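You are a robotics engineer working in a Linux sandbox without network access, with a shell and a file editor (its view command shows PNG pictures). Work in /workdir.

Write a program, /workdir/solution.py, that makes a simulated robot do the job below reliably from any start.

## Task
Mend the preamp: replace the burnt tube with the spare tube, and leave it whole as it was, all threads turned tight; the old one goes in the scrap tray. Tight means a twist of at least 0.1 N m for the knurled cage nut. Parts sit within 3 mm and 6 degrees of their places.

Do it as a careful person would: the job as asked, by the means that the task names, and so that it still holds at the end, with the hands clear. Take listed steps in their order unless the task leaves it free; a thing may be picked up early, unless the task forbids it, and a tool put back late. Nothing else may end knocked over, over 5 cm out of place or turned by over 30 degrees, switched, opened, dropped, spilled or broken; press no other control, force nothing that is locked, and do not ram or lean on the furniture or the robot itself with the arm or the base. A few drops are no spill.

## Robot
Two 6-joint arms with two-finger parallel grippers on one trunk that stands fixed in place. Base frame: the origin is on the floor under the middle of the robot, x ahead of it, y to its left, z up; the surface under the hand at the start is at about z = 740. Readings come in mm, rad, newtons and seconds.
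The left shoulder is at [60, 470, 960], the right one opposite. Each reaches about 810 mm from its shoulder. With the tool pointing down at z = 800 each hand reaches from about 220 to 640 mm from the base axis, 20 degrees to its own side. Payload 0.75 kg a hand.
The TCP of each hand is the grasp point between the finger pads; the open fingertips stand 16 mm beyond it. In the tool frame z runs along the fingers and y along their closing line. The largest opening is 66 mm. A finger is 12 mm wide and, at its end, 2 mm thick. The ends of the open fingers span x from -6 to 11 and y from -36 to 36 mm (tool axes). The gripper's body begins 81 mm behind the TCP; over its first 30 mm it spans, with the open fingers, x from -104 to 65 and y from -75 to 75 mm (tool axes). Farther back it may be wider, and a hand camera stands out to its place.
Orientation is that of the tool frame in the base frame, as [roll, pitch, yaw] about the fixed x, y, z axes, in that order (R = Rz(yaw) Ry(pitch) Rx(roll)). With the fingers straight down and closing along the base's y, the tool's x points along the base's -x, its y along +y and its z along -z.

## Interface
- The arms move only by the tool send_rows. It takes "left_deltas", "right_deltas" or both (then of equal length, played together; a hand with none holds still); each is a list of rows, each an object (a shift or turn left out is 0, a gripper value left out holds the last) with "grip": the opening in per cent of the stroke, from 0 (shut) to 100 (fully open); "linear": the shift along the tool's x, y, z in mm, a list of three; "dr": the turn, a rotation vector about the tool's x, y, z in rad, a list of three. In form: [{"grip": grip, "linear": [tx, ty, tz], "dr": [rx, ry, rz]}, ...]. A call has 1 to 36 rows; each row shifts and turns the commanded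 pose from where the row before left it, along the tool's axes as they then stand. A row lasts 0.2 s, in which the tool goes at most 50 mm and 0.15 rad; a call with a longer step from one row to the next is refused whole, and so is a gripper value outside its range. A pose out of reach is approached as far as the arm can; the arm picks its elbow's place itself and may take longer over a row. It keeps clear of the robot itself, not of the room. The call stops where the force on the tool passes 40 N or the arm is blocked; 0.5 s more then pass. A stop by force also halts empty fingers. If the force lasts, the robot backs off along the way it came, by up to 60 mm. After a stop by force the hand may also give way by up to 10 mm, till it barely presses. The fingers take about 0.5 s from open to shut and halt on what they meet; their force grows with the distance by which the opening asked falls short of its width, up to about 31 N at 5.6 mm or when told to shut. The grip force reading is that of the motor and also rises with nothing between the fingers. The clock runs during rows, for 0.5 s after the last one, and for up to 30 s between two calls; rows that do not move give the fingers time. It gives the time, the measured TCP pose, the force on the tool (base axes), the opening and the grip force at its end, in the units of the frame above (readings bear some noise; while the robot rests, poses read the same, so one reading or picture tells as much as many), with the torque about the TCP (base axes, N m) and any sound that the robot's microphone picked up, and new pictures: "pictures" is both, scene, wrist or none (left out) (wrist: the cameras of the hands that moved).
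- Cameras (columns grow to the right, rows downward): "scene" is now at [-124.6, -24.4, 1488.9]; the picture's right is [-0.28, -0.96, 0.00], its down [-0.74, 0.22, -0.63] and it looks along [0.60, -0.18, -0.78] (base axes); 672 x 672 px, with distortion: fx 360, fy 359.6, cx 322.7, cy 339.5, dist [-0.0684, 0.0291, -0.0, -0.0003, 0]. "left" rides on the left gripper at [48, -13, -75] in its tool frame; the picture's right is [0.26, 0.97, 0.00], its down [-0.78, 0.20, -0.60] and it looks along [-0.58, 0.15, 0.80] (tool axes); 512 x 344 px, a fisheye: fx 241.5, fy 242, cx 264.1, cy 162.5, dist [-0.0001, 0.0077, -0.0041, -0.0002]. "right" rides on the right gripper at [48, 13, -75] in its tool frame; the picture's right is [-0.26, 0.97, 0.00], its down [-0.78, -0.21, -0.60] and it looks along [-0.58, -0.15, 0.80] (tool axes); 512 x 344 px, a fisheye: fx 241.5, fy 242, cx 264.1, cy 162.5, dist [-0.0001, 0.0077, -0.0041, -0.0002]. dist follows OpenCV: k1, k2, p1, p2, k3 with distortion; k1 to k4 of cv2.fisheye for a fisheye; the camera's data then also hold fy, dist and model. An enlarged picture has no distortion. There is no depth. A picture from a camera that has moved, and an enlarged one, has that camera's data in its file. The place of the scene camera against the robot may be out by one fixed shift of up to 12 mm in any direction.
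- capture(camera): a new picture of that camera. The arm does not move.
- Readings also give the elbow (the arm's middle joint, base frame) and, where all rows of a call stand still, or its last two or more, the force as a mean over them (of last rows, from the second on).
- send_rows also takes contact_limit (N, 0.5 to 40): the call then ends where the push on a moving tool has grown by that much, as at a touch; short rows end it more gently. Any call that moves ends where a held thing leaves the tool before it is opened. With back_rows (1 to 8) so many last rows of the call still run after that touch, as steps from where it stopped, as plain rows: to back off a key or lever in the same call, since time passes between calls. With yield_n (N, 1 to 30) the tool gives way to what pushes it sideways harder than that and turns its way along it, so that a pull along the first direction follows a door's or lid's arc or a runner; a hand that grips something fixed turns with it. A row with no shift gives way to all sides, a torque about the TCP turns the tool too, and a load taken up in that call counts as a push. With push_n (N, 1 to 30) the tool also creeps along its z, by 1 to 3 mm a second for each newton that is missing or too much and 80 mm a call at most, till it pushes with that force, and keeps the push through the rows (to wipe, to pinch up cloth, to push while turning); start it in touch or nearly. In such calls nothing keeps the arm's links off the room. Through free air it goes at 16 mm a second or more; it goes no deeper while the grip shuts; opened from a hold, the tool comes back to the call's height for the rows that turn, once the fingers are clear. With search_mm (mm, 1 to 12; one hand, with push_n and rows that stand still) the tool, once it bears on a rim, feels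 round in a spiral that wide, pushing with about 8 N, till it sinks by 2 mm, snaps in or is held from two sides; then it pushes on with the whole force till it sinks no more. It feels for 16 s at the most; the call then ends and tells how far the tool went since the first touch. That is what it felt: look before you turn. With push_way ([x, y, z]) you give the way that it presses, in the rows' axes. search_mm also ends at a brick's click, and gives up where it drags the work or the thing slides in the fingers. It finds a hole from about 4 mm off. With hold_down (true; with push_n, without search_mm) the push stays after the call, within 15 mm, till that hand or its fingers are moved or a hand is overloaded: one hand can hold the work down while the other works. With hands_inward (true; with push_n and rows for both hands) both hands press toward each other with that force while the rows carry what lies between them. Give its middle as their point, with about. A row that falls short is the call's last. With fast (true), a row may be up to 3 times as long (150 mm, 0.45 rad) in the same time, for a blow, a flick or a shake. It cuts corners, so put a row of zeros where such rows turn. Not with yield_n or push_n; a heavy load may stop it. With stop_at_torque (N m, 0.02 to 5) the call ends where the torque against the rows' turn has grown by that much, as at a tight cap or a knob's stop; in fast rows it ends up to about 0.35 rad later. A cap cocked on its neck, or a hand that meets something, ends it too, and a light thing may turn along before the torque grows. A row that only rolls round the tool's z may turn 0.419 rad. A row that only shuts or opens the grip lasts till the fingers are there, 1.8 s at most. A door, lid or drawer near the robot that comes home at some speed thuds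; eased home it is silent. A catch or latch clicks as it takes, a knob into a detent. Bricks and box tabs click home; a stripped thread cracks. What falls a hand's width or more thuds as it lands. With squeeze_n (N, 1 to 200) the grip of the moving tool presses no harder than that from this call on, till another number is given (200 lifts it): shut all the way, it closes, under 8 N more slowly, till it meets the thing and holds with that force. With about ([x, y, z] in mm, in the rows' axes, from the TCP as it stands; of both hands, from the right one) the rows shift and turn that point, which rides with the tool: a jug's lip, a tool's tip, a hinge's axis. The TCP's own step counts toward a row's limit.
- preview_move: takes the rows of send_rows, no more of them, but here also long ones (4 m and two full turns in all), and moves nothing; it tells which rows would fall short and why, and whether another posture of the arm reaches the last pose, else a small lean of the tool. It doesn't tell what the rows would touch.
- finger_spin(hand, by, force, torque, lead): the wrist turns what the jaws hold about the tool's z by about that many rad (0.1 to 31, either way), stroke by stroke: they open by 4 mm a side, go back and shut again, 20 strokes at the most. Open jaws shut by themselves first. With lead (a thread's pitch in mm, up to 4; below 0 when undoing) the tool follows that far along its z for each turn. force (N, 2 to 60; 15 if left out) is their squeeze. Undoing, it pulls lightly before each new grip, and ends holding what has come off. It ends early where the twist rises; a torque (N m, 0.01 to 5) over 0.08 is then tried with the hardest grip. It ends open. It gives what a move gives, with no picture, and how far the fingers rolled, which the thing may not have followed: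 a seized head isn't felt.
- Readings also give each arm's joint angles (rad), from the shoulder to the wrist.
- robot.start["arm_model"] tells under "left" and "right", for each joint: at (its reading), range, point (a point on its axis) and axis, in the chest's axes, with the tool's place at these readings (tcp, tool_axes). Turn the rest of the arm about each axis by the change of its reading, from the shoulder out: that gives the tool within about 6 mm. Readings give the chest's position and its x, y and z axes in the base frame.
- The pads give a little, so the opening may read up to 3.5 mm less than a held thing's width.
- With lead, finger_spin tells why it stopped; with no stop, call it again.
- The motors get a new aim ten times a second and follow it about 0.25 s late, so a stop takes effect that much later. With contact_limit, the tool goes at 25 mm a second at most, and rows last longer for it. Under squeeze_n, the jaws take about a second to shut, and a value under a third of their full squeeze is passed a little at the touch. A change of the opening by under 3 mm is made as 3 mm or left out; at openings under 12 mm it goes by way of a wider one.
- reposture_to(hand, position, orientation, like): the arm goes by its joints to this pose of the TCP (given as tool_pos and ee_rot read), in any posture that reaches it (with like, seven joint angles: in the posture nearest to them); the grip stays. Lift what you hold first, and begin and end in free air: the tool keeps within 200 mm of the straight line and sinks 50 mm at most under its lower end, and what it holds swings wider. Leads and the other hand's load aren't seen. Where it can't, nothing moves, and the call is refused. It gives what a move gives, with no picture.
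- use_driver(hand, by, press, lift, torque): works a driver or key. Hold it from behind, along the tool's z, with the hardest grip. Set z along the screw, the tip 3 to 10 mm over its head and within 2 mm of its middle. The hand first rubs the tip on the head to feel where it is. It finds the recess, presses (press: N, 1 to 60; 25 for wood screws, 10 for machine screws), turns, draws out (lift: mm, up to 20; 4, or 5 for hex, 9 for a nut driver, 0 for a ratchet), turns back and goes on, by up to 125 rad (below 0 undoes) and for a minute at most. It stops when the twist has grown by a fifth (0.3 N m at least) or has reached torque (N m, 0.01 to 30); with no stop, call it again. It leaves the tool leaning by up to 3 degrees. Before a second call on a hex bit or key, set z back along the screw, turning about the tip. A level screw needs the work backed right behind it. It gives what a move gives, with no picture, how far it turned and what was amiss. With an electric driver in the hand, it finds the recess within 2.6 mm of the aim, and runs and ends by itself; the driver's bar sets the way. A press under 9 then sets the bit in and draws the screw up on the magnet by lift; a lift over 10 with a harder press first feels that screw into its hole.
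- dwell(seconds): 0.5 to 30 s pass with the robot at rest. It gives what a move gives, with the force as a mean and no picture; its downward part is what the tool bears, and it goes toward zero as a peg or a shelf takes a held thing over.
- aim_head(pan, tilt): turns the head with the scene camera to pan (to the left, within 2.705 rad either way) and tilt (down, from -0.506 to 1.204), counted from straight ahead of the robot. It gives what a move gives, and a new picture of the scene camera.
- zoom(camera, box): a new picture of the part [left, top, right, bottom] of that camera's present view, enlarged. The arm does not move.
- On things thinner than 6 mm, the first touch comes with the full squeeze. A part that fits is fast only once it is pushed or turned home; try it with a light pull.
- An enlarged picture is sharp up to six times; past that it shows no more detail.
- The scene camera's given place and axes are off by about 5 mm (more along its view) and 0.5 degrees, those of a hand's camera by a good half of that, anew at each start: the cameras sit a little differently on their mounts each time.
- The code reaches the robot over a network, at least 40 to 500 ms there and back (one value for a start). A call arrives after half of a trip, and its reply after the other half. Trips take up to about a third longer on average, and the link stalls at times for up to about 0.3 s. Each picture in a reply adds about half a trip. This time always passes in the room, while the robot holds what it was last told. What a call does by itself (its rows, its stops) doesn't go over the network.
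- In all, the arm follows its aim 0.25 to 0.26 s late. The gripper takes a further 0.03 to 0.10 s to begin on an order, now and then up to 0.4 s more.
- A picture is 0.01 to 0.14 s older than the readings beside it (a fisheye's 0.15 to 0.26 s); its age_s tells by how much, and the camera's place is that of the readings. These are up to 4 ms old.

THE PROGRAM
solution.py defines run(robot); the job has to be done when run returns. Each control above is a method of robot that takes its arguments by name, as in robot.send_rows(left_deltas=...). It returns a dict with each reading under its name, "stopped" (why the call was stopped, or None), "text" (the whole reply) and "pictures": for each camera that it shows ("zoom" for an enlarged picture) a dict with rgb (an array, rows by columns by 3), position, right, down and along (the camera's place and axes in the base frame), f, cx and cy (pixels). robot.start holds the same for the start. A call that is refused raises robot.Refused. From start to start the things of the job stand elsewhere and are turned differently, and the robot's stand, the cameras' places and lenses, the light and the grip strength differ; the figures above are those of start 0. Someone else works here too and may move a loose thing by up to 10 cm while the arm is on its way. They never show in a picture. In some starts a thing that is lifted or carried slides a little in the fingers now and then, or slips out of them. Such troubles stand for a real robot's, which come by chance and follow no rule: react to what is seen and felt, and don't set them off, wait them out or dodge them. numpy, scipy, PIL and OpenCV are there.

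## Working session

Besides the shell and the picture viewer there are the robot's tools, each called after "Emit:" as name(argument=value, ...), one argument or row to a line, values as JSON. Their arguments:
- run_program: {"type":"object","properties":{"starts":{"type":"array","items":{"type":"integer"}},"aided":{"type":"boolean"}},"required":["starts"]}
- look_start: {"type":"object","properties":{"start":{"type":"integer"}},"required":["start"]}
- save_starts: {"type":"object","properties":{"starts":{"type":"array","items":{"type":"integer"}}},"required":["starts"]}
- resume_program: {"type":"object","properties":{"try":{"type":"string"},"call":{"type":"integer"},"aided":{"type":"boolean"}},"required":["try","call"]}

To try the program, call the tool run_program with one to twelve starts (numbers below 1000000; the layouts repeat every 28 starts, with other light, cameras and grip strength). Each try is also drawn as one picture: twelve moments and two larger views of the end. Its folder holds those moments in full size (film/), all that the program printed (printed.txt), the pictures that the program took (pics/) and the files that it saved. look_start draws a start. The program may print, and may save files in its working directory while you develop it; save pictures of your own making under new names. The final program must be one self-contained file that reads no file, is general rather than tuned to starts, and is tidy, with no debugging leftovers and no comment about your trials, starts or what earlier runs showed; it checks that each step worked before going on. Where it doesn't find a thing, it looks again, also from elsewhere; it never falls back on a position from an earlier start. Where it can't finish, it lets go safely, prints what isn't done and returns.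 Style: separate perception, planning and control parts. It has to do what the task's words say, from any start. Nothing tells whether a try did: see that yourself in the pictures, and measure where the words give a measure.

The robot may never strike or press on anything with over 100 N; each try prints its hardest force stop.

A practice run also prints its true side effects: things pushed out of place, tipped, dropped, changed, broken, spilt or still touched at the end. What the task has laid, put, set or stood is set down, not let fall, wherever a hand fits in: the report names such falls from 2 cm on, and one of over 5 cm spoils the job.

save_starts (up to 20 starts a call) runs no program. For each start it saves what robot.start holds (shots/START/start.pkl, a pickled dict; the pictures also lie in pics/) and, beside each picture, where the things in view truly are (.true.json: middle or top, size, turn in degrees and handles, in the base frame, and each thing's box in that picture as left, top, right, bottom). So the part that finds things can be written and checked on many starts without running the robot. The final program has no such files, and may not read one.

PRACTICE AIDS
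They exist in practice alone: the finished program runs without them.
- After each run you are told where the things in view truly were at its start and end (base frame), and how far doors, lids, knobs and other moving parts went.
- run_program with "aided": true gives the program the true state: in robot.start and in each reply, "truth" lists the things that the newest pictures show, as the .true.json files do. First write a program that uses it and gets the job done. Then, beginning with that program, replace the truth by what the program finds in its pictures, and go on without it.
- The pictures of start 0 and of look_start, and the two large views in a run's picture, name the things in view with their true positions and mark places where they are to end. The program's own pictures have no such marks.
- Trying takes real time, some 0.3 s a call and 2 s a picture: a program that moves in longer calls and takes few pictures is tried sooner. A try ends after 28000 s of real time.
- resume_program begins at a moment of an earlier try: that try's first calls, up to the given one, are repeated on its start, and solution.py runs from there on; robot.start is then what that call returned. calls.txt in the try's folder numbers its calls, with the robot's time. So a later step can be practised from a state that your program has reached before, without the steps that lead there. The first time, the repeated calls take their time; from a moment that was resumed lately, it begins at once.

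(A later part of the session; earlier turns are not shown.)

```bash
cd /workdir; cat src/bb_parts.py src/bc_find.py src/c_kin.py
```

```text
# ======================================================================
# Perception: models of the things
# ======================================================================

WOOD, BLACK, TEAL, GREY = tone(225, 180, 125), tone(40, 37, 40), tone(50, 75, 85), tone(88, 82, 76)
RED, GOLD, SILVER, CREAM = tone(140, 58, 40), tone(190, 145, 40), tone(190, 180, 175), tone(140, 115, 85)
IVORY, STEEL, BROWN, SCARLET = tone(170, 155, 130), tone(70, 85, 90), tone(160, 112, 68), tone(185, 48, 42)

TABLE = 740.0
POST_Y, SOCKET_YS = 88.0, (-47.0, 0.0, 47.0)
DECK, POST_TOP, TUBE_FOOT, BAR_FOOT, CAGE_FOOT, NUT_FOOT = 50.3, 143.0, 52.0, 123.0, 51.0, 135.0
NUT_HEIGHT, BAR_HEIGHT, CAGE_TOP, HANDLE_TOP, TUBE_HEIGHT, TRAY_FLOOR = 12.0, 9.0, 84.0, 100.5, 77.0, 4.0


def finger_solids(opening, colour=UNKNOWN, margin=0.0):
    """Both fingers in the tool frame, grown by margin."""
    solids = []
    for side in (-1, 1):
        wedge = np.array([(-1.1, 0, 15), (8.4, 0, 15), (-1.1, 2.4, 15), (8.4, 2.4, 15),
                          (-20.8, 5.4, -40), (19, 5.4, -40), (-20.8, 27.5, -40), (19, 27.5, -40)])
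        wedge += margin * np.array([(x, y, z) for z in (1, 0) for y in (-1, 1) for x in (-1, 1)])
        root = np.array([(x, y, z) for y in (5, 29) for x, z in
                         ((17, -32), (25, -33), (30, -39), (30, -48), (22, -80), (-28, -80), (-28, -52), (-21, -38))],
                        float)
        for corners in (wedge, root):
            corners[:, 1] = side * (corners[:, 1] + opening / 2)
        solids += [Hull(wedge, colour, () if margin else ((0, 1), (0, 4), (3, 7))), Hull(root)]
    return solids


def patch(xs, ys, z, spacing=4.0):
    return lattice(xs, ys, z, spacing)


def border(xs, ys, z, spacing=4.0):
    return np.vstack([patch(x, ys, z, spacing) for x in xs] + [patch(xs, y, z, spacing) for y in ys])


def circle(radius, z, x=0.0, y=0.0):
    around = angles(12)
    return np.c_[x + radius * np.cos(around), y + radius * np.sin(around), z + 0 * around]


class Thing:
    """A thing with its model and its place in the frame of what bears it: the preamp, a hand, or the table.

    solids are what the cameras see and bulk is what the hands keep clear of. rest is its frame against
    the spot where it lies on the table. marks are level sets of points over that spot, each with the
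    shade it shows. A turn by period about the upright leaves it looking the same. berth is the room that
    is kept round it, and opening how wide the fingers come to it.
    """

    solids, bulk, marks, rest, period = [], [], [], np.eye(4), 2 * np.pi
    weight, berth, width, opening, squeeze = 0.0, 50.0, 0.0, 0.0, 30

    def __init__(self, name, place=None, bearer=None):
        self.name, self.place, self.bearer = name, place, bearer
        self.doubt = 5.0
        corners = np.vstack([solid.bounds for solid in self.bulk])
        self.extent = Box(*zip(corners.min(0), corners.max(0)), UNKNOWN)

    @property
    def frame(self):
        return self.place if self.bearer is None else self.bearer.frame @ self.place

    @property
    def body(self):
        return self.solids, self.frame

    @property
    def corners(self):
        return carry(self.frame, lattice(*zip(self.extent.low, self.extent.high), 1000))

    @property
    def middle(self):
        return self.corners.mean(0)

    @property
    def spot(self):
        return self.frame @ inv(self.rest)

    def put(self, frame):
        self.place = frame if self.bearer is None else inv(self.bearer.frame) @ frame

    def hand_to(self, bearer):
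        frame = self.frame
        self.bearer = bearer
        self.put(frame)

    def lay(self, spot, level=TABLE):
        self.bearer, self.place = None, flat((*spot[:2, 3], level), yaw_of(spot)) @ self.rest


class Preamp(Thing):
    """Without its loose parts; the origin lies on the table under the middle socket, x points to its back."""

    bulk = [Box((-39, 116), (-110, 110), (1, DECK), TEAL, 1.5),
            Box((60.9, 107.7), (7.2, 82.7), (40, 95.8), BLACK, 4),
            *(Cylinder(86, y, 12, (40, 90.3), SILVER, 2) for y in (-35.3, -75.2)),
            *(Cylinder(0, y, 4.8, (40, BAR_FOOT - 2), STEEL) for y in (-POST_Y, POST_Y)),
            *(Cylinder(0, y, 2.9, (BAR_FOOT - 2, POST_TOP - 2), UNKNOWN, weight=0) for y in (-POST_Y, POST_Y))]
    solids = [*bulk, Box((-39.4, -39), (-109, 109), (2, DECK - 1), CREAM, weight=0),
              *(Cylinder(0, y, 17, (40, 62.3), IVORY) for y in SOCKET_YS)]
    marks = [("pale", np.vstack([circle(6, 90, 86, y) for y in (-35.3, -75.2)])),
             ("dark", patch((70, 102), (14, 76), 95)),
             ("teal", patch(-34, (-104, 104), DECK)),
             ("not dark", np.vstack([patch((-39, 0), y, 0) for y in (-124, 124)]))]
    closed_marks = [*marks, ("pale", patch((-2, 2), (-18, 18), CAGE_FOOT + HANDLE_TOP)),
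                    ("dark", border((-22, 22), (-102, 102), NUT_FOOT))]


class Cage(Thing):
    ends = sorted([side * slot + edge for side in (-1, 1) for slot in (40, 54, 68) for edge in (-3.7, 3.7)] + [-106, 106])
    sheet = (CAGE_TOP - 1.5, CAGE_TOP)
    handle = Box((-6.5, 6.5), (-23, 23), (CAGE_TOP - 2, HANDLE_TOP), SILVER, 2)
    solids = [handle]
    for first in range(0, len(ends), 2):
        solids.append(Box((-17, 17), ends[first:first + 2], sheet, BLACK))
    for side in (-1, 1):
        solids += [Box((side * 17, side * 28), (-106, 106), sheet, BLACK),
                   Box((-28, 28), (side * 103, side * 106), (0, sheet[0]), BLACK),
                   Box((side * 24, side * 27), (-103, 103), (2, sheet[0] - 1), UNKNOWN, weight=0)]
    bulk = [handle, Box((-28, 28), (-106, 106), (0, CAGE_TOP), BLACK)]
    marks = [("pale", patch((-2, 2), (-18, 18), HANDLE_TOP)), ("dark", border((-22, 22), (-100, 100), CAGE_TOP)),
             ("not dark", border((-42, 42), (-122, 122), CAGE_TOP))]
    period, weight, width, opening = np.pi, 2.8, 13.5, 30.0


class Bar(Thing):
    bulk = [Box((-12.2, 12.2), (-98, 98), (0, BAR_HEIGHT), RED)]
    solids = [*bulk, *(Cylinder(0, y, radius, (BAR_HEIGHT - 0.1, BAR_HEIGHT + 0.05), BLACK, weight=0.6)
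                       for y, radius in ((-POST_Y, 3.4), (POST_Y, 3.4), *((y, 5.0) for y in SOCKET_YS)))]
    marks = [("red", border((-8, 8), (-93, 93), BAR_HEIGHT)), ("not red", border((-24, 24), (-110, 110), BAR_HEIGHT))]
    period, weight, width, opening = np.pi, 0.5, 23.0, 38.0


class Nut(Thing):
    bulk = [Cylinder(0, 0, 9.65, (0, NUT_HEIGHT), GOLD)]
    solids = [*bulk, Cylinder(0, 0, 2.5, (NUT_HEIGHT - 0.1, NUT_HEIGHT + 0.05), BLACK)]
    marks = [("gold", circle(6, NUT_HEIGHT)), ("not gold", circle(20, NUT_HEIGHT / 2))]
    period, weight, width, opening = 0.0, 0.3, 18.2, 29.0


class Tube(Thing):
    """The origin lies between the ends of the pins, z points to the tip."""

    solids = [Cylinder(0, 0, 7.5, (0, 11.5), UNKNOWN, weight=0), Cylinder(0, 0, 14.5, (11.5, 27), BLACK, 1),
              Cylinder(0, 0, 7.3, (31, 54), GREY, weight=0.7), Cylinder(0, 0, 12, (54, 69), UNKNOWN, weight=0)]
    bulk = [Cylinder(0, 0, 9, (0, 12), BLACK), Cylinder(0, 0, 14, (12, 63), BLACK),
            Cylinder(0, 0, 9, (63, 70), BLACK), Cylinder(0, 0, 2.5, (70, TUBE_HEIGHT), BLACK)]
    rest = pose((-38.5, 0, 15.3), rot(Y * 92.5 * DEG))
    marks = [("dark", patch((-24, -14), (-11, 11), 14, 2.5)), ("dim", patch((-6, 14), (-4, 4), 14, 2.5)),
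             ("not dark", np.vstack([patch((-2, 14), y, 14) for y in (-14, 14)])),
             ("wood", border((-50, 48), (-26, 26), 8))]
    weight, berth, width, opening, squeeze = 0.4, 110.0, 25.0, 36.0, 20


class Tray(Thing):
    bulk = [Box((-65, 65), (-45, 45), (0, TRAY_FLOOR), SCARLET),
            *(Box((side * 62, side * 65), (-45, 45), (0, 26), SCARLET) for side in (-1, 1)),
            *(Box((-65, 65), (side * 42, side * 45), (0, 26), SCARLET) for side in (-1, 1))]
    solids = bulk
    marks = [("red", border((-60, 60), (-40, 40), 26)), ("red", patch((-40, 40), (-24, 24), 26, 8)),
             ("not red", border((-72, 72), (-52, 52), 26))]
    period, berth = np.pi, 70.0


class Stand(Thing):
    bulk = [Box((-30, 30), (-30, 30), (0, 18), BROWN)]
    solids = [*bulk, Cylinder(0, 0, 10.5, (17.9, 18.05), tone(95, 62, 35))]
    marks = [("brown", border((-24, 24), (-24, 24), 18)), ("dim", circle(5, 18)),
             ("not brown", border((-42, 42), (-42, 42), 12)), ("wood", border((-46, 46), (-46, 46), 6))]
    period = np.pi / 2


class Leaflet(Thing):
    """The folded card behind the preamp; the origin is the middle of its front foot."""

    bulk = [Hull([(x, y, z) for y in (-210, 210) for x, z in ((0, 0), (193, 0), (125, 265), (135, 265))])]
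    solids = bulk
    marks = [("paper", patch(8, (-200, 200), 12)), ("not paper", patch(-14, (-200, 200), 0)),
             *(("paper", np.vstack([patch(z / 2, y, z) for y in (-203, 203)])) for z in (60, 140)),
             *(("not paper", np.vstack([patch(z / 2, y, z) for y in (-225, 225)])) for z in (30, 90))]


class Trunk(Thing):
    """The robot's own plate with the feet of its arms."""

    bulk = [Box((-300, 175), (-620, 620), (793, 834), UNKNOWN, weight=0),
            *(Cylinder(60, y, 105, (834, 925), UNKNOWN, weight=0) for y in (-470, 470))]
    solids = bulk


# ======================================================================
# Perception: finding things by their colours
# ======================================================================

BENCH = (120.0, 860.0), (-480.0, 820.0)


def level_grid(area, level, cell):
    xs, ys = (np.arange(low, high + cell, cell) for low, high in area)
    return np.stack(np.meshgrid(xs, ys, [level], indexing="ij"), -1)[:, :, 0]


class Shades:
    """How much each pixel looks like each kind of surface (0 to 1), judged against the table's colour."""

    def __init__(self, view, covers=(), table=None):
        self.view = view
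        self.pixels = np.stack(np.meshgrid(np.arange(0, view.width, 4), np.arange(0, view.height, 4)), -1) + 1.5
        self.rays = view.rays(self.pixels.reshape(-1, 2))
        ground = view.on_level(self.pixels, TABLE)
        bench = self.cover(covers) & (self.rays[:, 2].reshape(ground.shape[:2]) < -0.2)
        for axis, (low, high) in enumerate(BENCH):
            bench &= (ground[..., axis] > low) & (ground[..., axis] < high)
        colours = 255 * view.tones ** 2 + 2
        self.table = self._table_colour(view.sample(self.pixels, colours)[bench]) if table is None else table
        red, light, blue = (colours / self.table).transpose(2, 0, 1)
        green, blue = light / red, blue / light
        cool = green * blue
        self.maps = {
            "dark": ramp(light, 0.55, 0.36) * ramp(cool, 0.85, 1.1),
            "dim": ramp(light, 0.72, 0.5),
            "red": ramp(green, 0.8, 0.66),
            "gold": ramp(blue, 0.86, 0.68) * ramp(green, 0.74, 0.84) * ramp(light, 0.15, 0.3),
            "teal": ramp(green, 1.1, 1.35),
            "pale": ramp(cool, 1.1, 1.3) * ramp(light, 0.4, 0.7),
            "paper": ramp(cool, 1.12, 1.3) * ramp(green, 1.0, 1.1),
            "brown": ramp(green, 0.98, 0.9) * ramp(green, 0.7, 0.8) * ramp(light, 0.95, 0.8),
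            "wood": (ramp(light, 0.3, 0.45) * ramp(green, 0.76, 0.84) * ramp(green, 1.28, 1.2)
                     * ramp(blue, 0.72, 0.82) * ramp(blue, 1.4, 1.28))}

    def cover(self, bodies):
        """Leaves out of account what these bodies hide."""
        seen = np.isinf(cast(self.view.eye, self.rays, bodies, WOOD)[0]).reshape(self.pixels.shape[:2])
        seen &= self.view.shows(self.pixels, 1)
        self.seen = cv2.resize(seen.astype(np.float32), (self.view.width, self.view.height))
        return seen

    def share_seen(self, marks, spot):
        pixels = self.view.project(carry(spot, np.vstack([points for _, points in marks])))[None]
        return float((self.view.sample(pixels, self.seen) * self.view.shows(pixels, 1)).mean())

    @staticmethod
    def _table_colour(colours):
        red, green, blue = colours.T
        woody = colours[(green > 0.62 * red) & (green < 0.93 * red) & (blue > 0.35 * red) & (blue < 0.74 * red) & (red > 60)]
        if len(woody) < 30:
            return (255 * WOOD ** 2).astype(np.float32)
        return np.median(woody[woody[:, 0] >= np.median(woody[:, 0])], axis=0)

    def at(self, shade, points, unseen=0.5):
        """The shade where the points show; a shade's name may begin with 'not'."""
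        pixels = self.view.project(points)
        value = self.view.sample(pixels, self.maps[shade.removeprefix("not ")])
        seen = self.view.sample(pixels, self.seen) * self.view.shows(pixels, 1)
        return seen * (1 - value if shade.startswith("not ") else value) + (1 - seen) * unseen

    def matches(self, marks, area, yaws, level=TABLE, cell=3.0, count=3):
        """The spots in the area where the marks fit best, each with its score (0 to 1)."""
        pad = int(max(np.linalg.norm(points[:, :2], axis=1).max() for _, points in marks) / cell) + 2
        wide = [(low - pad * cell, high + pad * cell) for low, high in area]
        plans = [self.at(shade, level_grid(wide, level + points[0, 2], cell), 0.4).astype(np.float32)
                 for shade, points in marks]
        scores = np.ones((len(yaws), plans[0].shape[0] - 2 * pad, plans[0].shape[1] - 2 * pad), np.float32)
        for score, yaw in zip(scores, yaws):
            for plan, (_, points) in zip(plans, marks):
                kernel = np.zeros((2 * pad + 1, 2 * pad + 1), np.float32)
                cells = np.round(points @ rot(Z * yaw).T / cell).astype(int) + pad
                np.add.at(kernel, (cells[:, 0], cells[:, 1]), 1 / len(points))
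                score *= np.maximum(cv2.matchTemplate(plan, kernel, cv2.TM_CCORR), 0)
        found, near = [], int(30 / cell)
        for _ in range(count):
            turn, row, column = np.unravel_index(scores.argmax(), scores.shape)
            spot = flat((area[0][0] + row * cell, area[1][0] + column * cell, level), yaws[turn])
            found.append((float(scores.max()) ** (1 / len(marks)), spot))
            alike = np.abs(wrap(np.array(yaws) - yaws[turn])) < np.pi / 2
            scores[alike, max(row - near, 0):row + near, max(column - near, 0):column + near] = 0
        return found


def square(spot, half):
    return [(middle - half, middle + half) for middle in spot[:2, 3]]


def yaws_of(thing, step=9 * DEG):
    return np.arange(0, thing.period + 1e-6 - step / 2, step) if thing.period else [0.0]


class FreeTable:
    """How far each point of the table is from anything that is not bare wood."""

    CELL = 4.0

    def __init__(self, shades):
        bare = shades.at("wood", level_grid(BENCH, TABLE, self.CELL), unseen=0) > 0.5
        bare = cv2.morphologyEx(bare.astype(np.uint8), cv2.MORPH_CLOSE, np.ones((2, 2), np.uint8))
        bare[[0, -1], :], bare[:, [0, -1]] = 0, 0
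        self.room = cv2.distanceTransform(bare, cv2.DIST_L2, 5) * self.CELL

    def distance(self, points):
        cells = np.round((points[..., :2] - [BENCH[0][0], BENCH[1][0]]) / self.CELL).astype(int)
        cells = np.clip(cells, 0, np.array(self.room.shape) - 1)
        return self.room[cells[..., 0], cells[..., 1]]


def mottle(view, tube):
    """How uneven a tube's dome looks: a sound one mirrors the room, a burnt one is an even milky white."""
    sight = unit(carry(tube.frame, 63 * Z) - view.eye)
    side = unit(np.cross(sight, X))
    disc = patch((-8, 8), (-8, 8), 0, 0.8)
    disc = disc[np.linalg.norm(disc, axis=1) < 8]
    points = carry(tube.frame, 66 * Z) + disc[:, :1] * side + disc[:, 1:2] * np.cross(sight, side)
    light = view.sample(view.project(points)[None]).mean(-1) ** 2
    return float(np.subtract(*np.percentile(light, [80, 20])) / (np.median(light) + 0.02))

# ======================================================================
# Planning: arm kinematics
# ======================================================================

JOINTS = [0, 1, 3, 4, 5, 6]
HAND_LENGTH = 200.0
USUAL_POSTURE = np.array([0, 0.6, 1.3, 0, 1.2, 0])
ELBOW_LEAST, ELBOW_EASY = 0.70, 0.76


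class Kinematics:
    """The six moving joints of one arm, in the base frame."""

    def __init__(self, model, chest):
        self.zero = np.array(model["at"])[JOINTS]
        self.limits = np.array(model["range"])[JOINTS]
        self.points = carry(chest, np.array(model["point"])[JOINTS])
        self.axes = unit(np.array(model["axis"])[JOINTS]) @ chest[:3, :3].T
        axes = Rotation.from_matrix(np.array(model["tool_axes"], float).T).as_matrix()
        self.tool = chest @ pose(model["tcp"], axes)
        _, points, axes = self.chain(np.zeros(6))
        upper = points[2] - points[1]
        self.shoulder, self.mirror = points[1], np.where(np.abs(axes[:, 2]) > 0.5, np.sign(axes[:, 2]), 1)
        self.upper, self.crook, self.fore = norm(upper), np.arctan2(upper[0], upper[2]), norm(points[4] - points[2])

    def chain(self, joints):
        """The tool's pose, and each joint's point and axis."""
        turns = Rotation.from_rotvec(self.axes * (joints - self.zero)[:, None]).as_matrix()
        frame, points, axes = np.eye(4), [], []
        for turn, point, axis in zip(turns, self.points, self.axes):
            points.append(carry(frame, point))
            axes.append(frame[:3, :3] @ axis)
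            frame = frame @ pose(point - turn @ point, turn)
        return frame @ self.tool, np.array(points), np.array(axes)

    def forward(self, joints):
        return self.chain(joints)[0]

    def jacobian(self, joints):
        tool, points, axes = self.chain(joints)
        return np.vstack([np.cross(axes, tool[:3, 3] - points).T, axes.T])

    def postures(self, frames):
        """The joints for many tool poses at once, elbow up; a pose out of reach gets a straight elbow."""
        wrist = frames[:, :3, 3] - HAND_LENGTH * frames[:, :3, 2] - self.shoulder
        heading = np.arctan2(wrist[:, 1], wrist[:, 0])
        cosine = ((wrist ** 2).sum(1) - self.upper ** 2 - self.fore ** 2) / (2 * self.upper * self.fore)
        bend = np.arccos(np.clip(cosine, -1, 1))
        slant = np.arctan2(np.hypot(wrist[:, 0], wrist[:, 1]), wrist[:, 2])
        slant -= np.arctan2(self.fore * np.sin(bend), self.upper + self.fore * np.cos(bend))
        forearm = Rotation.from_euler("ZY", np.c_[heading, slant + bend]).as_matrix()
        hand = forearm.transpose(0, 2, 1) @ frames[:, :3, :3]
        return self.mirror * np.c_[heading, slant - self.crook, bend + self.crook,
                                   np.arctan2(hand[:, 1, 2], hand[:, 0, 2]), np.arccos(np.clip(hand[:, 2, 2], -1, 1)),
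                                   np.arctan2(hand[:, 2, 1], -hand[:, 2, 0])]

    def skeletons(self, postures):
        """The elbows, wrists and tool poses of many postures at once."""
        heading, slant, bend, *hand = (self.mirror * postures).T
        upper = Rotation.from_euler("ZY", np.c_[heading, slant + self.crook])
        forearm = Rotation.from_euler("ZY", np.c_[heading, slant + bend])
        elbows = self.shoulder + upper.apply(self.upper * Z)
        wrists = elbows + forearm.apply(self.fore * Z)
        frames = np.tile(np.eye(4), (len(postures), 1, 1))
        frames[:, :3, :3] = (forearm * Rotation.from_euler("ZYZ", np.transpose(hand))).as_matrix()
        frames[:, :3, 3] = wrists + HAND_LENGTH * frames[:, :3, 2]
        return elbows, wrists, frames

    def inverse(self, goal, guess):
        """The joints for a tool pose near the guess, or None where there are none."""
        joints = np.array(guess, float)
        scale = np.array([1, 1, 1, 200, 200, 200.0])
        for _ in range(60):
            tool, points, axes = self.chain(joints)
            miss = twist_between(tool, goal) * scale
            if norm(miss) < 0.005:
                return joints
            slope = np.vstack([np.cross(axes, tool[:3, 3] - points).T, axes.T]) * scale[:, None]
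            step = np.linalg.solve(slope.T @ slope + 4 * np.eye(6), slope.T @ miss)
            joints = joints + step * min(1.0, 0.4 / (np.abs(step).max() + 1e-9))
            joints[2] = max(joints[2], 0.03)
        return None


class ArmModel:
    """Where the tool truly is at given motor angles: a Kalman filter on the arm's errors.

    The state holds joint offsets, sag under gravity, a shift of the arm's foot, a misfit of
    the tool on the wrist, and a local rest that fades as the arm moves.
    """

    OFFSETS, SAG, FOOT, WRIST, LOCAL = slice(0, 6), slice(6, 9), slice(9, 12), slice(12, 18), slice(18, 24)
    LOCAL_SPREAD = np.array([0.8, 0.8, 0.9, 0.004, 0.004, 0.003])

    def __init__(self, kinematics):
        self.kinematics = kinematics
        self.state = np.zeros(24)
        self.state[self.SAG] = 0.002, 0.002, 0.01
        spread = np.r_[0.018, 0.015, 0.02, 0.04, 0.035, 0.04, 0.001, 0.002, 0.01, 10, 10, 2,
                       0.5, 0.5, 0.5, 0.005, 0.005, 0.005, self.LOCAL_SPREAD]
        self.covariance = np.diag(spread ** 2)

    def _bend(self, joints, state):
        tool, points, axes = self.kinematics.chain(joints)
        weights = ((points[1] + points[2]) / 2, 8.0), ((points[2] + points[4]) / 2, 8.0), (carry(tool, -120 * Z), 9.0)
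        bend = state[self.OFFSETS].copy()
        for link, joint in enumerate((1, 2, 4)):
            moment = sum((middle - points[joint]) * weight for middle, weight in weights[link:]) / 1000
            bend[joint] += state[self.SAG][link] * (axes[joint][1] * moment[0] - axes[joint][0] * moment[1])
        return bend

    def tool(self, joints, state=None):
        state = self.state if state is None else state
        frame = self.kinematics.forward(joints + self._bend(joints, state)) @ twist_pose(state[self.WRIST], 0 * Z)
        return shifted(twist_pose(state[self.LOCAL], frame[:3, 3]) @ frame, state[self.FOOT])

    def joints_for(self, goal):
        frame = shifted(goal, -self.state[self.FOOT])
        frame = twist_pose(-self.state[self.LOCAL], frame[:3, 3]) @ frame @ twist_pose(-self.state[self.WRIST], 0 * Z)
        joints = self.kinematics.inverse(frame, self.kinematics.postures(frame[None])[0])
        return None if joints is None else joints - self._bend(joints - self.state[self.OFFSETS], self.state)

    def postures(self, frames):
        """Rough motor angles for many tool poses."""
        postures = self.kinematics.postures(shifted(frames, -self.state[self.FOOT])) - self._bend(USUAL_POSTURE, self.state)
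        postures[:, 5] = wrap(postures[:, 5])
        return postures

    def skeletons(self, postures):
        elbows, wrists, frames = self.kinematics.skeletons(postures + self._bend(USUAL_POSTURE, self.state))
        foot = self.state[self.FOOT]
        return elbows + foot, wrists + foot, shifted(frames, foot)

    def span(self, elbow):
        """Where the shoulder is, and how far the wrist is from it at this reading of the elbow."""
        points = self.kinematics.chain(np.array([0, 0, elbow + self.state[2], 0, 0, 0]))[1]
        return points[1] + self.state[self.FOOT] + self.state[self.LOCAL][:3], norm(points[4] - points[1])

    def moved(self, distance):
        keep = np.exp(-distance / 120.0)
        self.state[self.LOCAL] *= keep
        self.covariance[self.LOCAL, :] *= keep
        self.covariance[:, self.LOCAL] *= keep
        self.covariance[self.LOCAL, self.LOCAL] += np.diag(self.LOCAL_SPREAD ** 2) * (1 - keep ** 2)

    def doubt(self, joints, pivot):
        """How the state moves the hand about pivot, and the covariance of that motion."""
        back = inv(self.tool(joints))
        columns = []
        for nudge in np.eye(24) * 1e-5:
            motion = self.tool(joints, self.state + nudge) @ back
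            columns.append(np.r_[carry(motion, pivot) - pivot, rotvec(motion[:3, :3])] / 1e-5)
        slope = np.array(columns).T
        return slope, slope @ self.covariance @ slope.T

    def learn(self, slope, doubt, twist, covariance):
        gain = self.covariance @ slope.T @ np.linalg.inv(doubt)
        self.state += gain @ twist
        self.covariance -= gain @ (doubt - covariance) @ gain.T
```

```bash
cd /workdir; cat src/cc_plan.py src/e_bench.py
```

```text
# ======================================================================
# Planning: clearance, grasps, places and routes
# ======================================================================

PAD = np.array([2.5, 0, 8.0])


def balls(points, radius):
    return np.c_[points, np.full(len(points), radius)]


HAND_BALLS = np.vstack([
    balls(lattice((-20, 12), (-68, 68), (-84, -96), 14), 13),
    balls(lattice((28, 56), (-17, 17), (-80, -85), 14), 13),
    balls(lattice((-94, -74), (-17, 17), -102, 14), 14),
    balls(lattice((-110, -40), (-17, 17), (-118, -132), 18), 15),
    balls(lattice(0, 0, (-135, -200), 22), 48)])


def finger_balls(opening):
    """Points on both fingers, for the clearance test."""
    sections = [(15, -1.1, 8.4, 2.4), (7, -4, 10, 6), (-2, -7, 11.7, 10), (-12, -11, 13.6, 14.7), (-24, -15, 16, 20),
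                (-38, -21, 29, 28), (-50, -28, 29, 29), (-68, -28, 22, 29)]
    points = [lattice((low, high), side * (opening / 2 + np.array([0, outer])), z, 12)
              for side in (-1, 1) for z, low, high, outer in sections]
    return balls(np.vstack(points), 1.5)


def thing_balls(thing):
    """Points on a thing's bulk, in its own frame."""
    found = []
    for solid in thing.bulk:
        if isinstance(solid, Box):
            points = lattice(*zip(solid.low, solid.high), 16)
            found.append(balls(points[solid.distance(points) > -0.1], 0))
        else:
            radius = min(solid.radius, np.ptp(solid.zs) / 2)
            found += [balls(circle(solid.radius - radius, z, *solid.middle), radius)
                      for z in np.linspace(solid.zs[0] + radius, solid.zs[1] - radius, 3)]
    return np.unique(np.vstack(found).round(2), axis=0)


def moved_balls(frame, spheres):
    return np.c_[carry(frame, spheres[:, :3]), spheres[:, 3]]


def clearances(arm, postures, spheres, obstacles):
    """The least gap between the obstacles and the arm with these spheres on its tool, for each posture."""
    elbows, wrists, frames = arm.model.skeletons(postures)
    parts = np.linspace(0.1, 1, 7)[None, :, None]
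    points = np.concatenate([spheres[:, :3] @ frames[:, :3, :3].transpose(0, 2, 1) + frames[:, None, :3, 3],
                             wrists[:, None] + parts * (elbows - wrists)[:, None]], 1)
    radii = np.r_[spheres[:, 3], np.full(parts.size, 42.0)]
    gaps = points[..., 2] - radii - TABLE + 4
    for thing in obstacles:
        local = carry(inv(thing.frame), points)
        near = thing.extent.distance(local) - radii < 60
        if near.any():
            closest = np.min([solid.distance(local[near]) for solid in thing.bulk], axis=0)
            gaps[near] = np.minimum(gaps[near], closest - np.broadcast_to(radii, near.shape)[near])
    return gaps.min(1)


def strain(arm, postures):
    """How awkward each posture is; infinite where the arm cannot work in it."""
    limits = arm.kinematics.limits
    room = np.minimum(postures - limits[:, 0], limits[:, 1] - postures)
    cost = 1.5 * ramp(postures[:, 2], 1.15, ELBOW_EASY) ** 2 + ramp(room, 0.5, 0.1).sum(1)
    cost += 0.25 * postures[:, 3] ** 2 + 0.02 * postures[:, 5] ** 2 + 2 * ramp(postures[:, 4], 0.7, 0.3) ** 2
    cost += 2 * ramp(postures[:, 2], 2.1, 2.7)
    usable = (postures[:, 2] > ELBOW_EASY) & (room.min(1) > 0.12) & (postures[:, 4] > 0.3) & (np.abs(postures[:, 3]) < 2.2)
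    return np.where(usable, cost, np.inf)


class Options:
    """Poses that a thing could be taken from or put in, each with a cost; rise is the straight way over them."""

    def __init__(self, frames, costs=0.0, rise=45.0):
        self.frames = np.array(frames).reshape(-1, 4, 4)
        self.costs, self.rise = np.broadcast_to(costs, len(self.frames)), rise

    def best(self, arm, grasp, opening, obstacles, limit=np.inf):
        """The least cost at which the arm serves one of the poses with this grasp, and that pose."""
        if not len(self.frames):
            return np.inf, None
        low, high = (arm.model.postures(shifted(self.frames @ grasp, Z * height)) for height in (1.5, self.rise))
        costs = self.costs + np.maximum(strain(arm, low), strain(arm, high))
        costs[np.abs(low - high).max(1) > 1.5] = np.inf
        order, best = np.argsort(costs), (limit, None)
        tips, body = finger_balls(opening), HAND_BALLS
        for first in range(0, min(len(order), 400), 16):
            batch = order[first:first + 16]
            batch = batch[costs[batch] < best[0]]
            if not len(batch):
                break
            postures = np.vstack([low[batch], (low[batch] + high[batch]) / 2])
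            gaps = [clearances(arm, postures, spheres, obstacles).reshape(2, -1).min(0) for spheres in (tips, body)]
            totals = costs[batch] + 2 * ramp(gaps[0], 5, 0) + 2 * ramp(gaps[1], 20, 0)
            totals[np.minimum(*gaps) < 0] = np.inf
            if totals.min() < best[0]:
                best = totals.min(), self.frames[batch[totals.argmin()]]
        return (np.inf, None) if best[1] is None else best


def pad_grasp(height, yaw, pitch, short=0.0):
    """A tool pose in a thing's frame with the pads on its upright axis."""
    return upright(Z * height, yaw, pitch) @ pose(-PAD - Z * short)


def grasps_of(thing):
    """Tool poses in the thing's frame, each with a cost."""
    if isinstance(thing, Nut):
        return [(upright(Z * 17, 0), 0.0)]
    if isinstance(thing, Tube):
        return [(pad_grasp(height, 0, pitch * DEG, short), (abs(pitch) / 70) ** 2 + short / 2)
                for pitch in range(-100, 101, 10) for height, short in ((53, 0), (46, 0), (46, 3))]
    height = CAGE_TOP + 9.5 if isinstance(thing, Cage) else 9.0
    return [(pad_grasp(height, 90 * DEG, pitch * DEG), ((pitch - 18) / 25) ** 2) for pitch in (-20, -10, 0, 10, 20, 30, 40)]


def spun(frame, turns):
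    return [frame @ flat(0 * Z, turn) for turn in turns]


def likenesses(thing, frame, rise):
    """The poses in which the thing is just as it is at frame."""
    if isinstance(thing, Tube) and abs(frame[2, 2]) < 0.7:
        rolls = np.array([0, -9, 9, -18, 18, -27, 27]) * DEG
        return Options(spun(frame, np.r_[rolls, rolls + np.pi]), np.tile(np.abs(rolls) * 6, 2), rise)
    return Options(spun(frame, angles(2 if thing.period == np.pi else 24)), 0.0, rise)


def tray_places(tray):
    """The tube in the tray, lying or with its tip still raised."""
    frames, costs = [], []
    for tilt in np.array([2, 12, 22, 32]) * DEG:
        lowest = max(9 * np.cos(tilt), 14.5 * np.cos(tilt) - 11.5 * np.sin(tilt))
        lying = pose((-38.5, 0, TRAY_FLOOR + lowest), rot(Y * (np.pi / 2 - tilt)))
        for turn in np.array([0, -15, 15, -30, 30]) * DEG:
            for yaw in (turn, turn + np.pi):
                frames += spun(tray.frame @ flat(0 * Z, yaw) @ lying, (0, np.pi))
                costs += [8 * tilt ** 2 + 2 * turn ** 2] * 2
    return Options(frames, costs)


def parking_places(thing, free, others, near):
    """Spots on the bare table, the better the more room they leave round the other things."""
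    spots = lattice((230, 620), (-400, 760), TABLE, 30)
    spots = spots[free.distance(spots) > 30]
    outline = moved_balls(thing.rest, thing_balls(thing))
    height = (outline[:, 2] + outline[:, 3]).max()
    outline = outline[ConvexHull(outline[:, :2], qhull_options="QJ").vertices]
    outline = np.vstack([outline + part * (np.roll(outline, 1, 0) - outline) for part in (0, 0.25, 0.5, 0.75)])
    frames, costs = [], []
    for yaw in angles(12):
        points = spots[:, None] + carry(flat(0 * Z, yaw), outline[:, :3] * [1, 1, 0]) + 8 * Z
        room = (free.distance(points) - outline[:, 3]).min(1)
        cost = 2 * ramp(room, 45, 15) + np.linalg.norm(spots[:, :2] - near[:2], axis=1) / 400
        for other in others:
            gap = (other.extent.distance(carry(inv(other.frame), points)) - outline[:, 3]).min(1)
            cost += 4 * ramp(gap, other.berth + 1.4 * height, 20) ** 2
            room = np.minimum(room, gap - 10)
        for spot, spot_cost in zip(spots[room > 15], cost[room > 15]):
            variants = spun(flat(spot, yaw) @ thing.rest, (0, np.pi) if isinstance(thing, Tube) else (0,))
            frames += variants
            costs += [spot_cost] * len(variants)
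    return Options(frames, costs)


def mount_poses(hand, free, obstacles):
    """Tool poses at which the hand's camera sees its fingertips against bare table, the best first."""
    poses = np.array([upright(point, yaw, 25 * DEG) for point in lattice((260, 520), (-360, 560), TABLE + 130, 40)
                      for yaw in angles(8)])
    postures = hand.model.postures(poses)
    eyes = np.array([carry(frame, hand.mount[:3, 3]) for frame in poses])
    sights = poses[:, :3, 3] + 10 * poses[:, :3, 2] - eyes
    room = free.distance(eyes + sights * (TABLE - eyes[:, 2:]) / sights[:, 2:])
    costs = strain(hand, postures) + 6 * ramp(room, 130, 30) + np.abs(postures - hand.joints).sum(1) / 6
    order = np.argsort(costs)[:60]
    gaps = clearances(hand, postures[order], np.vstack([HAND_BALLS, finger_balls(66)]), obstacles)
    return poses[order[(gaps > 55) & np.isfinite(costs[order])]]


class Carry:
    """One pick and place: the hand, its pose at the pick, the thing's pose there and at the place."""

    def __init__(self, cost, hand, grasp, start, goal):
        self.cost, self.hand, self.grasp, self.start, self.goal = cost, hand, grasp, start, goal


def plan_carry(hands, thing, starts, goals, obstacles, later=()):
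    """The cheapest way to take the thing at one of the starts and put it at one of the goals, or None."""
    best = None
    for hand in hands:
        for grasp, cost in grasps_of(thing):
            limit = (best.cost if best else np.inf) - cost
            taking, start = starts.best(hand, grasp, thing.opening, obstacles, limit)
            if start is not None:
                putting, goal = goals.best(hand, grasp, thing.opening, [*obstacles, *later], limit - taking)
                if goal is not None:
                    best = Carry(cost + taking + putting, hand, grasp, start, goal)
    return best


def plan_route(arm, goal, obstacles, pace):
    """Postures that take the tool straight up, across in joint space, and straight down to goal."""
    spheres = np.vstack([HAND_BALLS, finger_balls(arm.opening)])
    if arm.held:
        spheres = np.vstack([spheres, moved_balls(arm.held.place, thing_balls(arm.held))])
    end = arm.solve(goal)
    if end is None:
        raise Setback(f"the {arm.side} hand cannot reach {goal[:3, 3].round()}")
    legs = []
    for posture in (arm.joints, end):
        frame, ladder = arm.model.tool(posture), {0: [posture]}
        for height in (45, 100, 170, 250):
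            try:
                ladder[height] = [posture, *arm.line([shifted(frame, Z * height)], min(pace, 22), posture)]
            except Setback:
                break
        legs.append(ladder)
    best = (-np.inf, None)
    for up, down in sorted(itertools.product(*legs), key=sum):
        across = arm.arc(legs[0][up][-1], legs[1][down][-1], pace)
        gap = clearances(arm, np.array([legs[0][up][-1], *across]), spheres, obstacles).min()
        if gap > best[0] + 2:
            best = gap, legs[0][up][1:] + across + legs[1][down][-2::-1]
        if gap > 22:
            break
    if best[0] < 2:
        raise Setback(f"the {arm.side} hand has no free way to {goal[:3, 3].round()}")
    return best[1]


# ======================================================================
# Perception: what is known of the bench, and the looks that keep it true
# ======================================================================

LIKELY = 0.82


class Bench:
    def __init__(self, link, hands):
        self.link, self.hands = link, hands
        self.preamp = Preamp("preamp")
        self.tubes = [Tube("tube", pose((0, y, TUBE_FOOT)), self.preamp) for y in SOCKET_YS]
        self.bar = Bar("clamp bar", pose(Z * BAR_FOOT), self.preamp)
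        self.cage = Cage("cage", pose(Z * CAGE_FOOT), self.preamp)
        self.nuts = [Nut(name, pose((0, y, NUT_FOOT)), self.preamp)
                     for name, y in (("right nut", -POST_Y), ("left nut", POST_Y))]
        self.spare, self.tray, self.stand = Tube("spare tube"), Tray("scrap tray"), Stand("tube stand")
        self.leaflet, self.trunk = Leaflet("leaflet"), Trunk("trunk", np.eye(4))
        self.movable = [self.tray, self.stand, self.cage, self.bar, *self.nuts, *self.tubes, self.spare]
        self.scene_fix, self.wide, self.free = np.eye(4), None, None

    def things(self, *without):
        """All things whose place is known."""
        return [thing for thing in (self.preamp, self.leaflet, self.trunk, *self.movable)
                if thing.place is not None and thing not in without]

    def obstacles(self, *without):
        return [thing for thing in self.things(*without) if thing.bearer not in self.hands]

    def bodies(self, *without):
        return [thing.body for thing in self.things(*without)]

    def assembly(self):
        return [self.preamp, *(thing for thing in self.movable if thing.bearer is self.preamp)]

    def covers(self, *without):
        """What may hide a thing on the table from the scene camera."""
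        tall = [thing for thing in self.things(*without) if thing.corners[:, 2].max() > TABLE + 45]
        return [(thing.bulk, thing.frame) for thing in tall] + [body for hand in self.hands for body in hand.outline()]

    def scene_view(self, points=None):
        box = None if points is None else self.wide.box_round(points, 10, 112)
        if box is None:
            view = self.wide = View(self.link.call("capture", camera="scene")["pictures"]["scene"])
        else:
            view = View(self.link.call("zoom", camera="scene", box=box)["pictures"]["zoom"])
        view.frame = self.scene_fix @ view.frame
        return view

    def find_preamp(self):
        """Finds the preamp with the scene camera; its known size also tells that camera's height and tilt."""
        preamp, closed = self.preamp, self.cage.bearer is self.preamp
        arms = [body for hand in self.hands for body in hand.outline()]
        shades = Shades(self.scene_view(), arms)
        for score, spot in shades.matches(preamp.closed_marks if closed else preamp.marks, BENCH, angles(60), cell=4):
            if score < 0.7:
                break
            preamp.lay(spot)
            view, parts = self.scene_view(preamp.corners), self.assembly()
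            bodies = [part.body for part in parts]
            start = search_edges(view, bodies, arms, preamp.middle, 30, (-0.03, 0, 0.03), stride=3)
            fit = fit_edges(view, bodies, arms, preamp.middle, (15, 15, 8, 0.009, 0.009, 0.06), (16, 10, 6, 4, 3), start=start)
            if fit.holds(0.45, 100):
                seen = fit.motion @ preamp.frame
                preamp.lay(seen)
                self.scene_fix = preamp.frame @ inv(seen) @ self.scene_fix
                return True
        preamp.place = None
        return False

    def map_table(self):
        """Finds the leaflet and the bare parts of the table."""
        shades = Shades(self.scene_view(), self.covers())
        behind = square(self.preamp.frame @ pose(X * 230), 170)
        yaws = yaw_of(self.preamp.frame) + np.arange(-36, 37, 4) * DEG
        self.leaflet.lay(shades.matches(self.leaflet.marks, behind, yaws, cell=4, count=1)[0][1])
        shades.cover(self.covers())
        self.free = FreeTable(shades)

    def survey(self, wanted=()):
        """Checks with the scene camera that what lies on the table is still there, and looks for what is not."""
        shades = Shades(self.scene_view(), self.covers())
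        for thing in self.movable:
            if thing.bearer is not None:
                continue
            shades.cover(self.covers(thing))
            if thing.place is not None:
                yaws = yaw_of(thing.spot) + np.array([-6, 0, 6]) * DEG
                if (shades.share_seen(thing.marks, thing.spot) < 0.85 and thing not in wanted
                        or shades.matches(thing.marks, square(thing.spot, 9), yaws, count=1)[0][0] > LIKELY):
                    continue
            self.search(thing, shades, BENCH, self.scene_view)

    def search(self, thing, shades, area, close_view):
        """Lays the thing where the picture shows its marks and a close view bears out its edges."""
        before, others = thing.place, self.things(thing)
        for score, spot in shades.matches(thing.marks, area, yaws_of(thing), count=4):
            taken = any(type(other) is type(thing) and norm(other.middle[:2] - spot[:2, 3]) < 18 for other in others)
            if score < LIKELY - 0.1 or taken:
                continue
            thing.lay(spot)
            view = close_view(thing.corners)
            close = Shades(view, [(other.bulk, other.frame) for other in others if other.middle[2] > TABLE + 40], shades.table)
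            score, spot = close.matches(thing.marks, square(spot, 14), yaws_of(thing, 6 * DEG), cell=2, count=1)[0]
            thing.lay(spot)
            fit = fit_edges(view, [thing.body], [other.body for other in others], thing.middle,
                            (4, 4, 0.01, 1e-4, 1e-4, 0.1), (14, 8, 5, 3))
            if score > LIKELY and fit.holds(0.45):
                thing.lay(fit.motion @ thing.spot)
                thing.doubt = 5.0
                return True
        thing.place = before
        return False

    def bearings(self, hand):
        """Lets the hand find itself against the preamp; tells whether it did."""
        parts = self.assembly()
        pivot = carry(self.preamp.frame, Z * 90)
        others = self.bodies(*parts)
        motion = hand.register(hand.view(), [part.body for part in parts], others, pivot, self.preamp.doubt)
        if motion is not None:
            self.preamp.lay(motion @ self.preamp.frame)
            self.preamp.doubt = 0.2
        return motion is not None

    def locate(self, hand, thing):
        """Measures with the hand's camera where a thing on the table lies; tells whether it is there."""
        view, before = hand.close_view(thing.corners), thing.place
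        if thing.doubt > 2:
            shades = Shades(view, [hand.fingers(3)])
            yaws = yaw_of(thing.spot) + np.arange(-16, 17, 4) * DEG if thing.period else [yaw_of(thing.spot)]
            thing.lay(shades.matches(thing.marks, square(thing.spot, 24), yaws, cell=2, count=1)[0][1])
        motion = hand.register(view, [thing.body], self.bodies(thing), thing.middle, min(thing.doubt, 3), 16)
        if motion is None:
            thing.place = before
            return False
        thing.lay(motion @ thing.spot)
        thing.doubt = 1.0
        return True

    def measure_hold(self, hand, slide=2.0):
        """Measures how the held thing sits in the fingers; tells whether the picture showed it."""
        thing, axes = hand.held, np.kron(np.eye(2), hand.frame[:3, :3])
        spread = np.array([slide, 0.4, slide, 0.02, 0.03 * slide, 0.015])
        view = hand.view() if isinstance(thing, (Bar, Cage)) else hand.close_view(thing.corners)
        others, pivot = [*self.bodies(thing), hand.fingers(1.5)], carry(hand.frame, PAD)
        reaches = (10, 6, 4, 3) if view.fisheye else (24, 14, 8, 5, 3)
        fit = fit_edges(view, [thing.body], others, pivot, axes @ np.diag(spread ** 2) @ axes.T, reaches)
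        if fit.holds(0.45, 16):
            thing.put(fit.motion @ thing.frame)
        return fit.holds(0.45, 16)

    def burnt_tube(self):
        """The tube whose dome has gone milky, or None where the picture leaves a doubt."""
        view = self.scene_view(np.vstack([tube.corners for tube in self.tubes]))
        mottles = [mottle(view, tube) for tube in self.tubes]
        least, second = np.sort(mottles)[:2]
        return self.tubes[int(np.argmin(mottles))] if least < 0.6 * second else None
```

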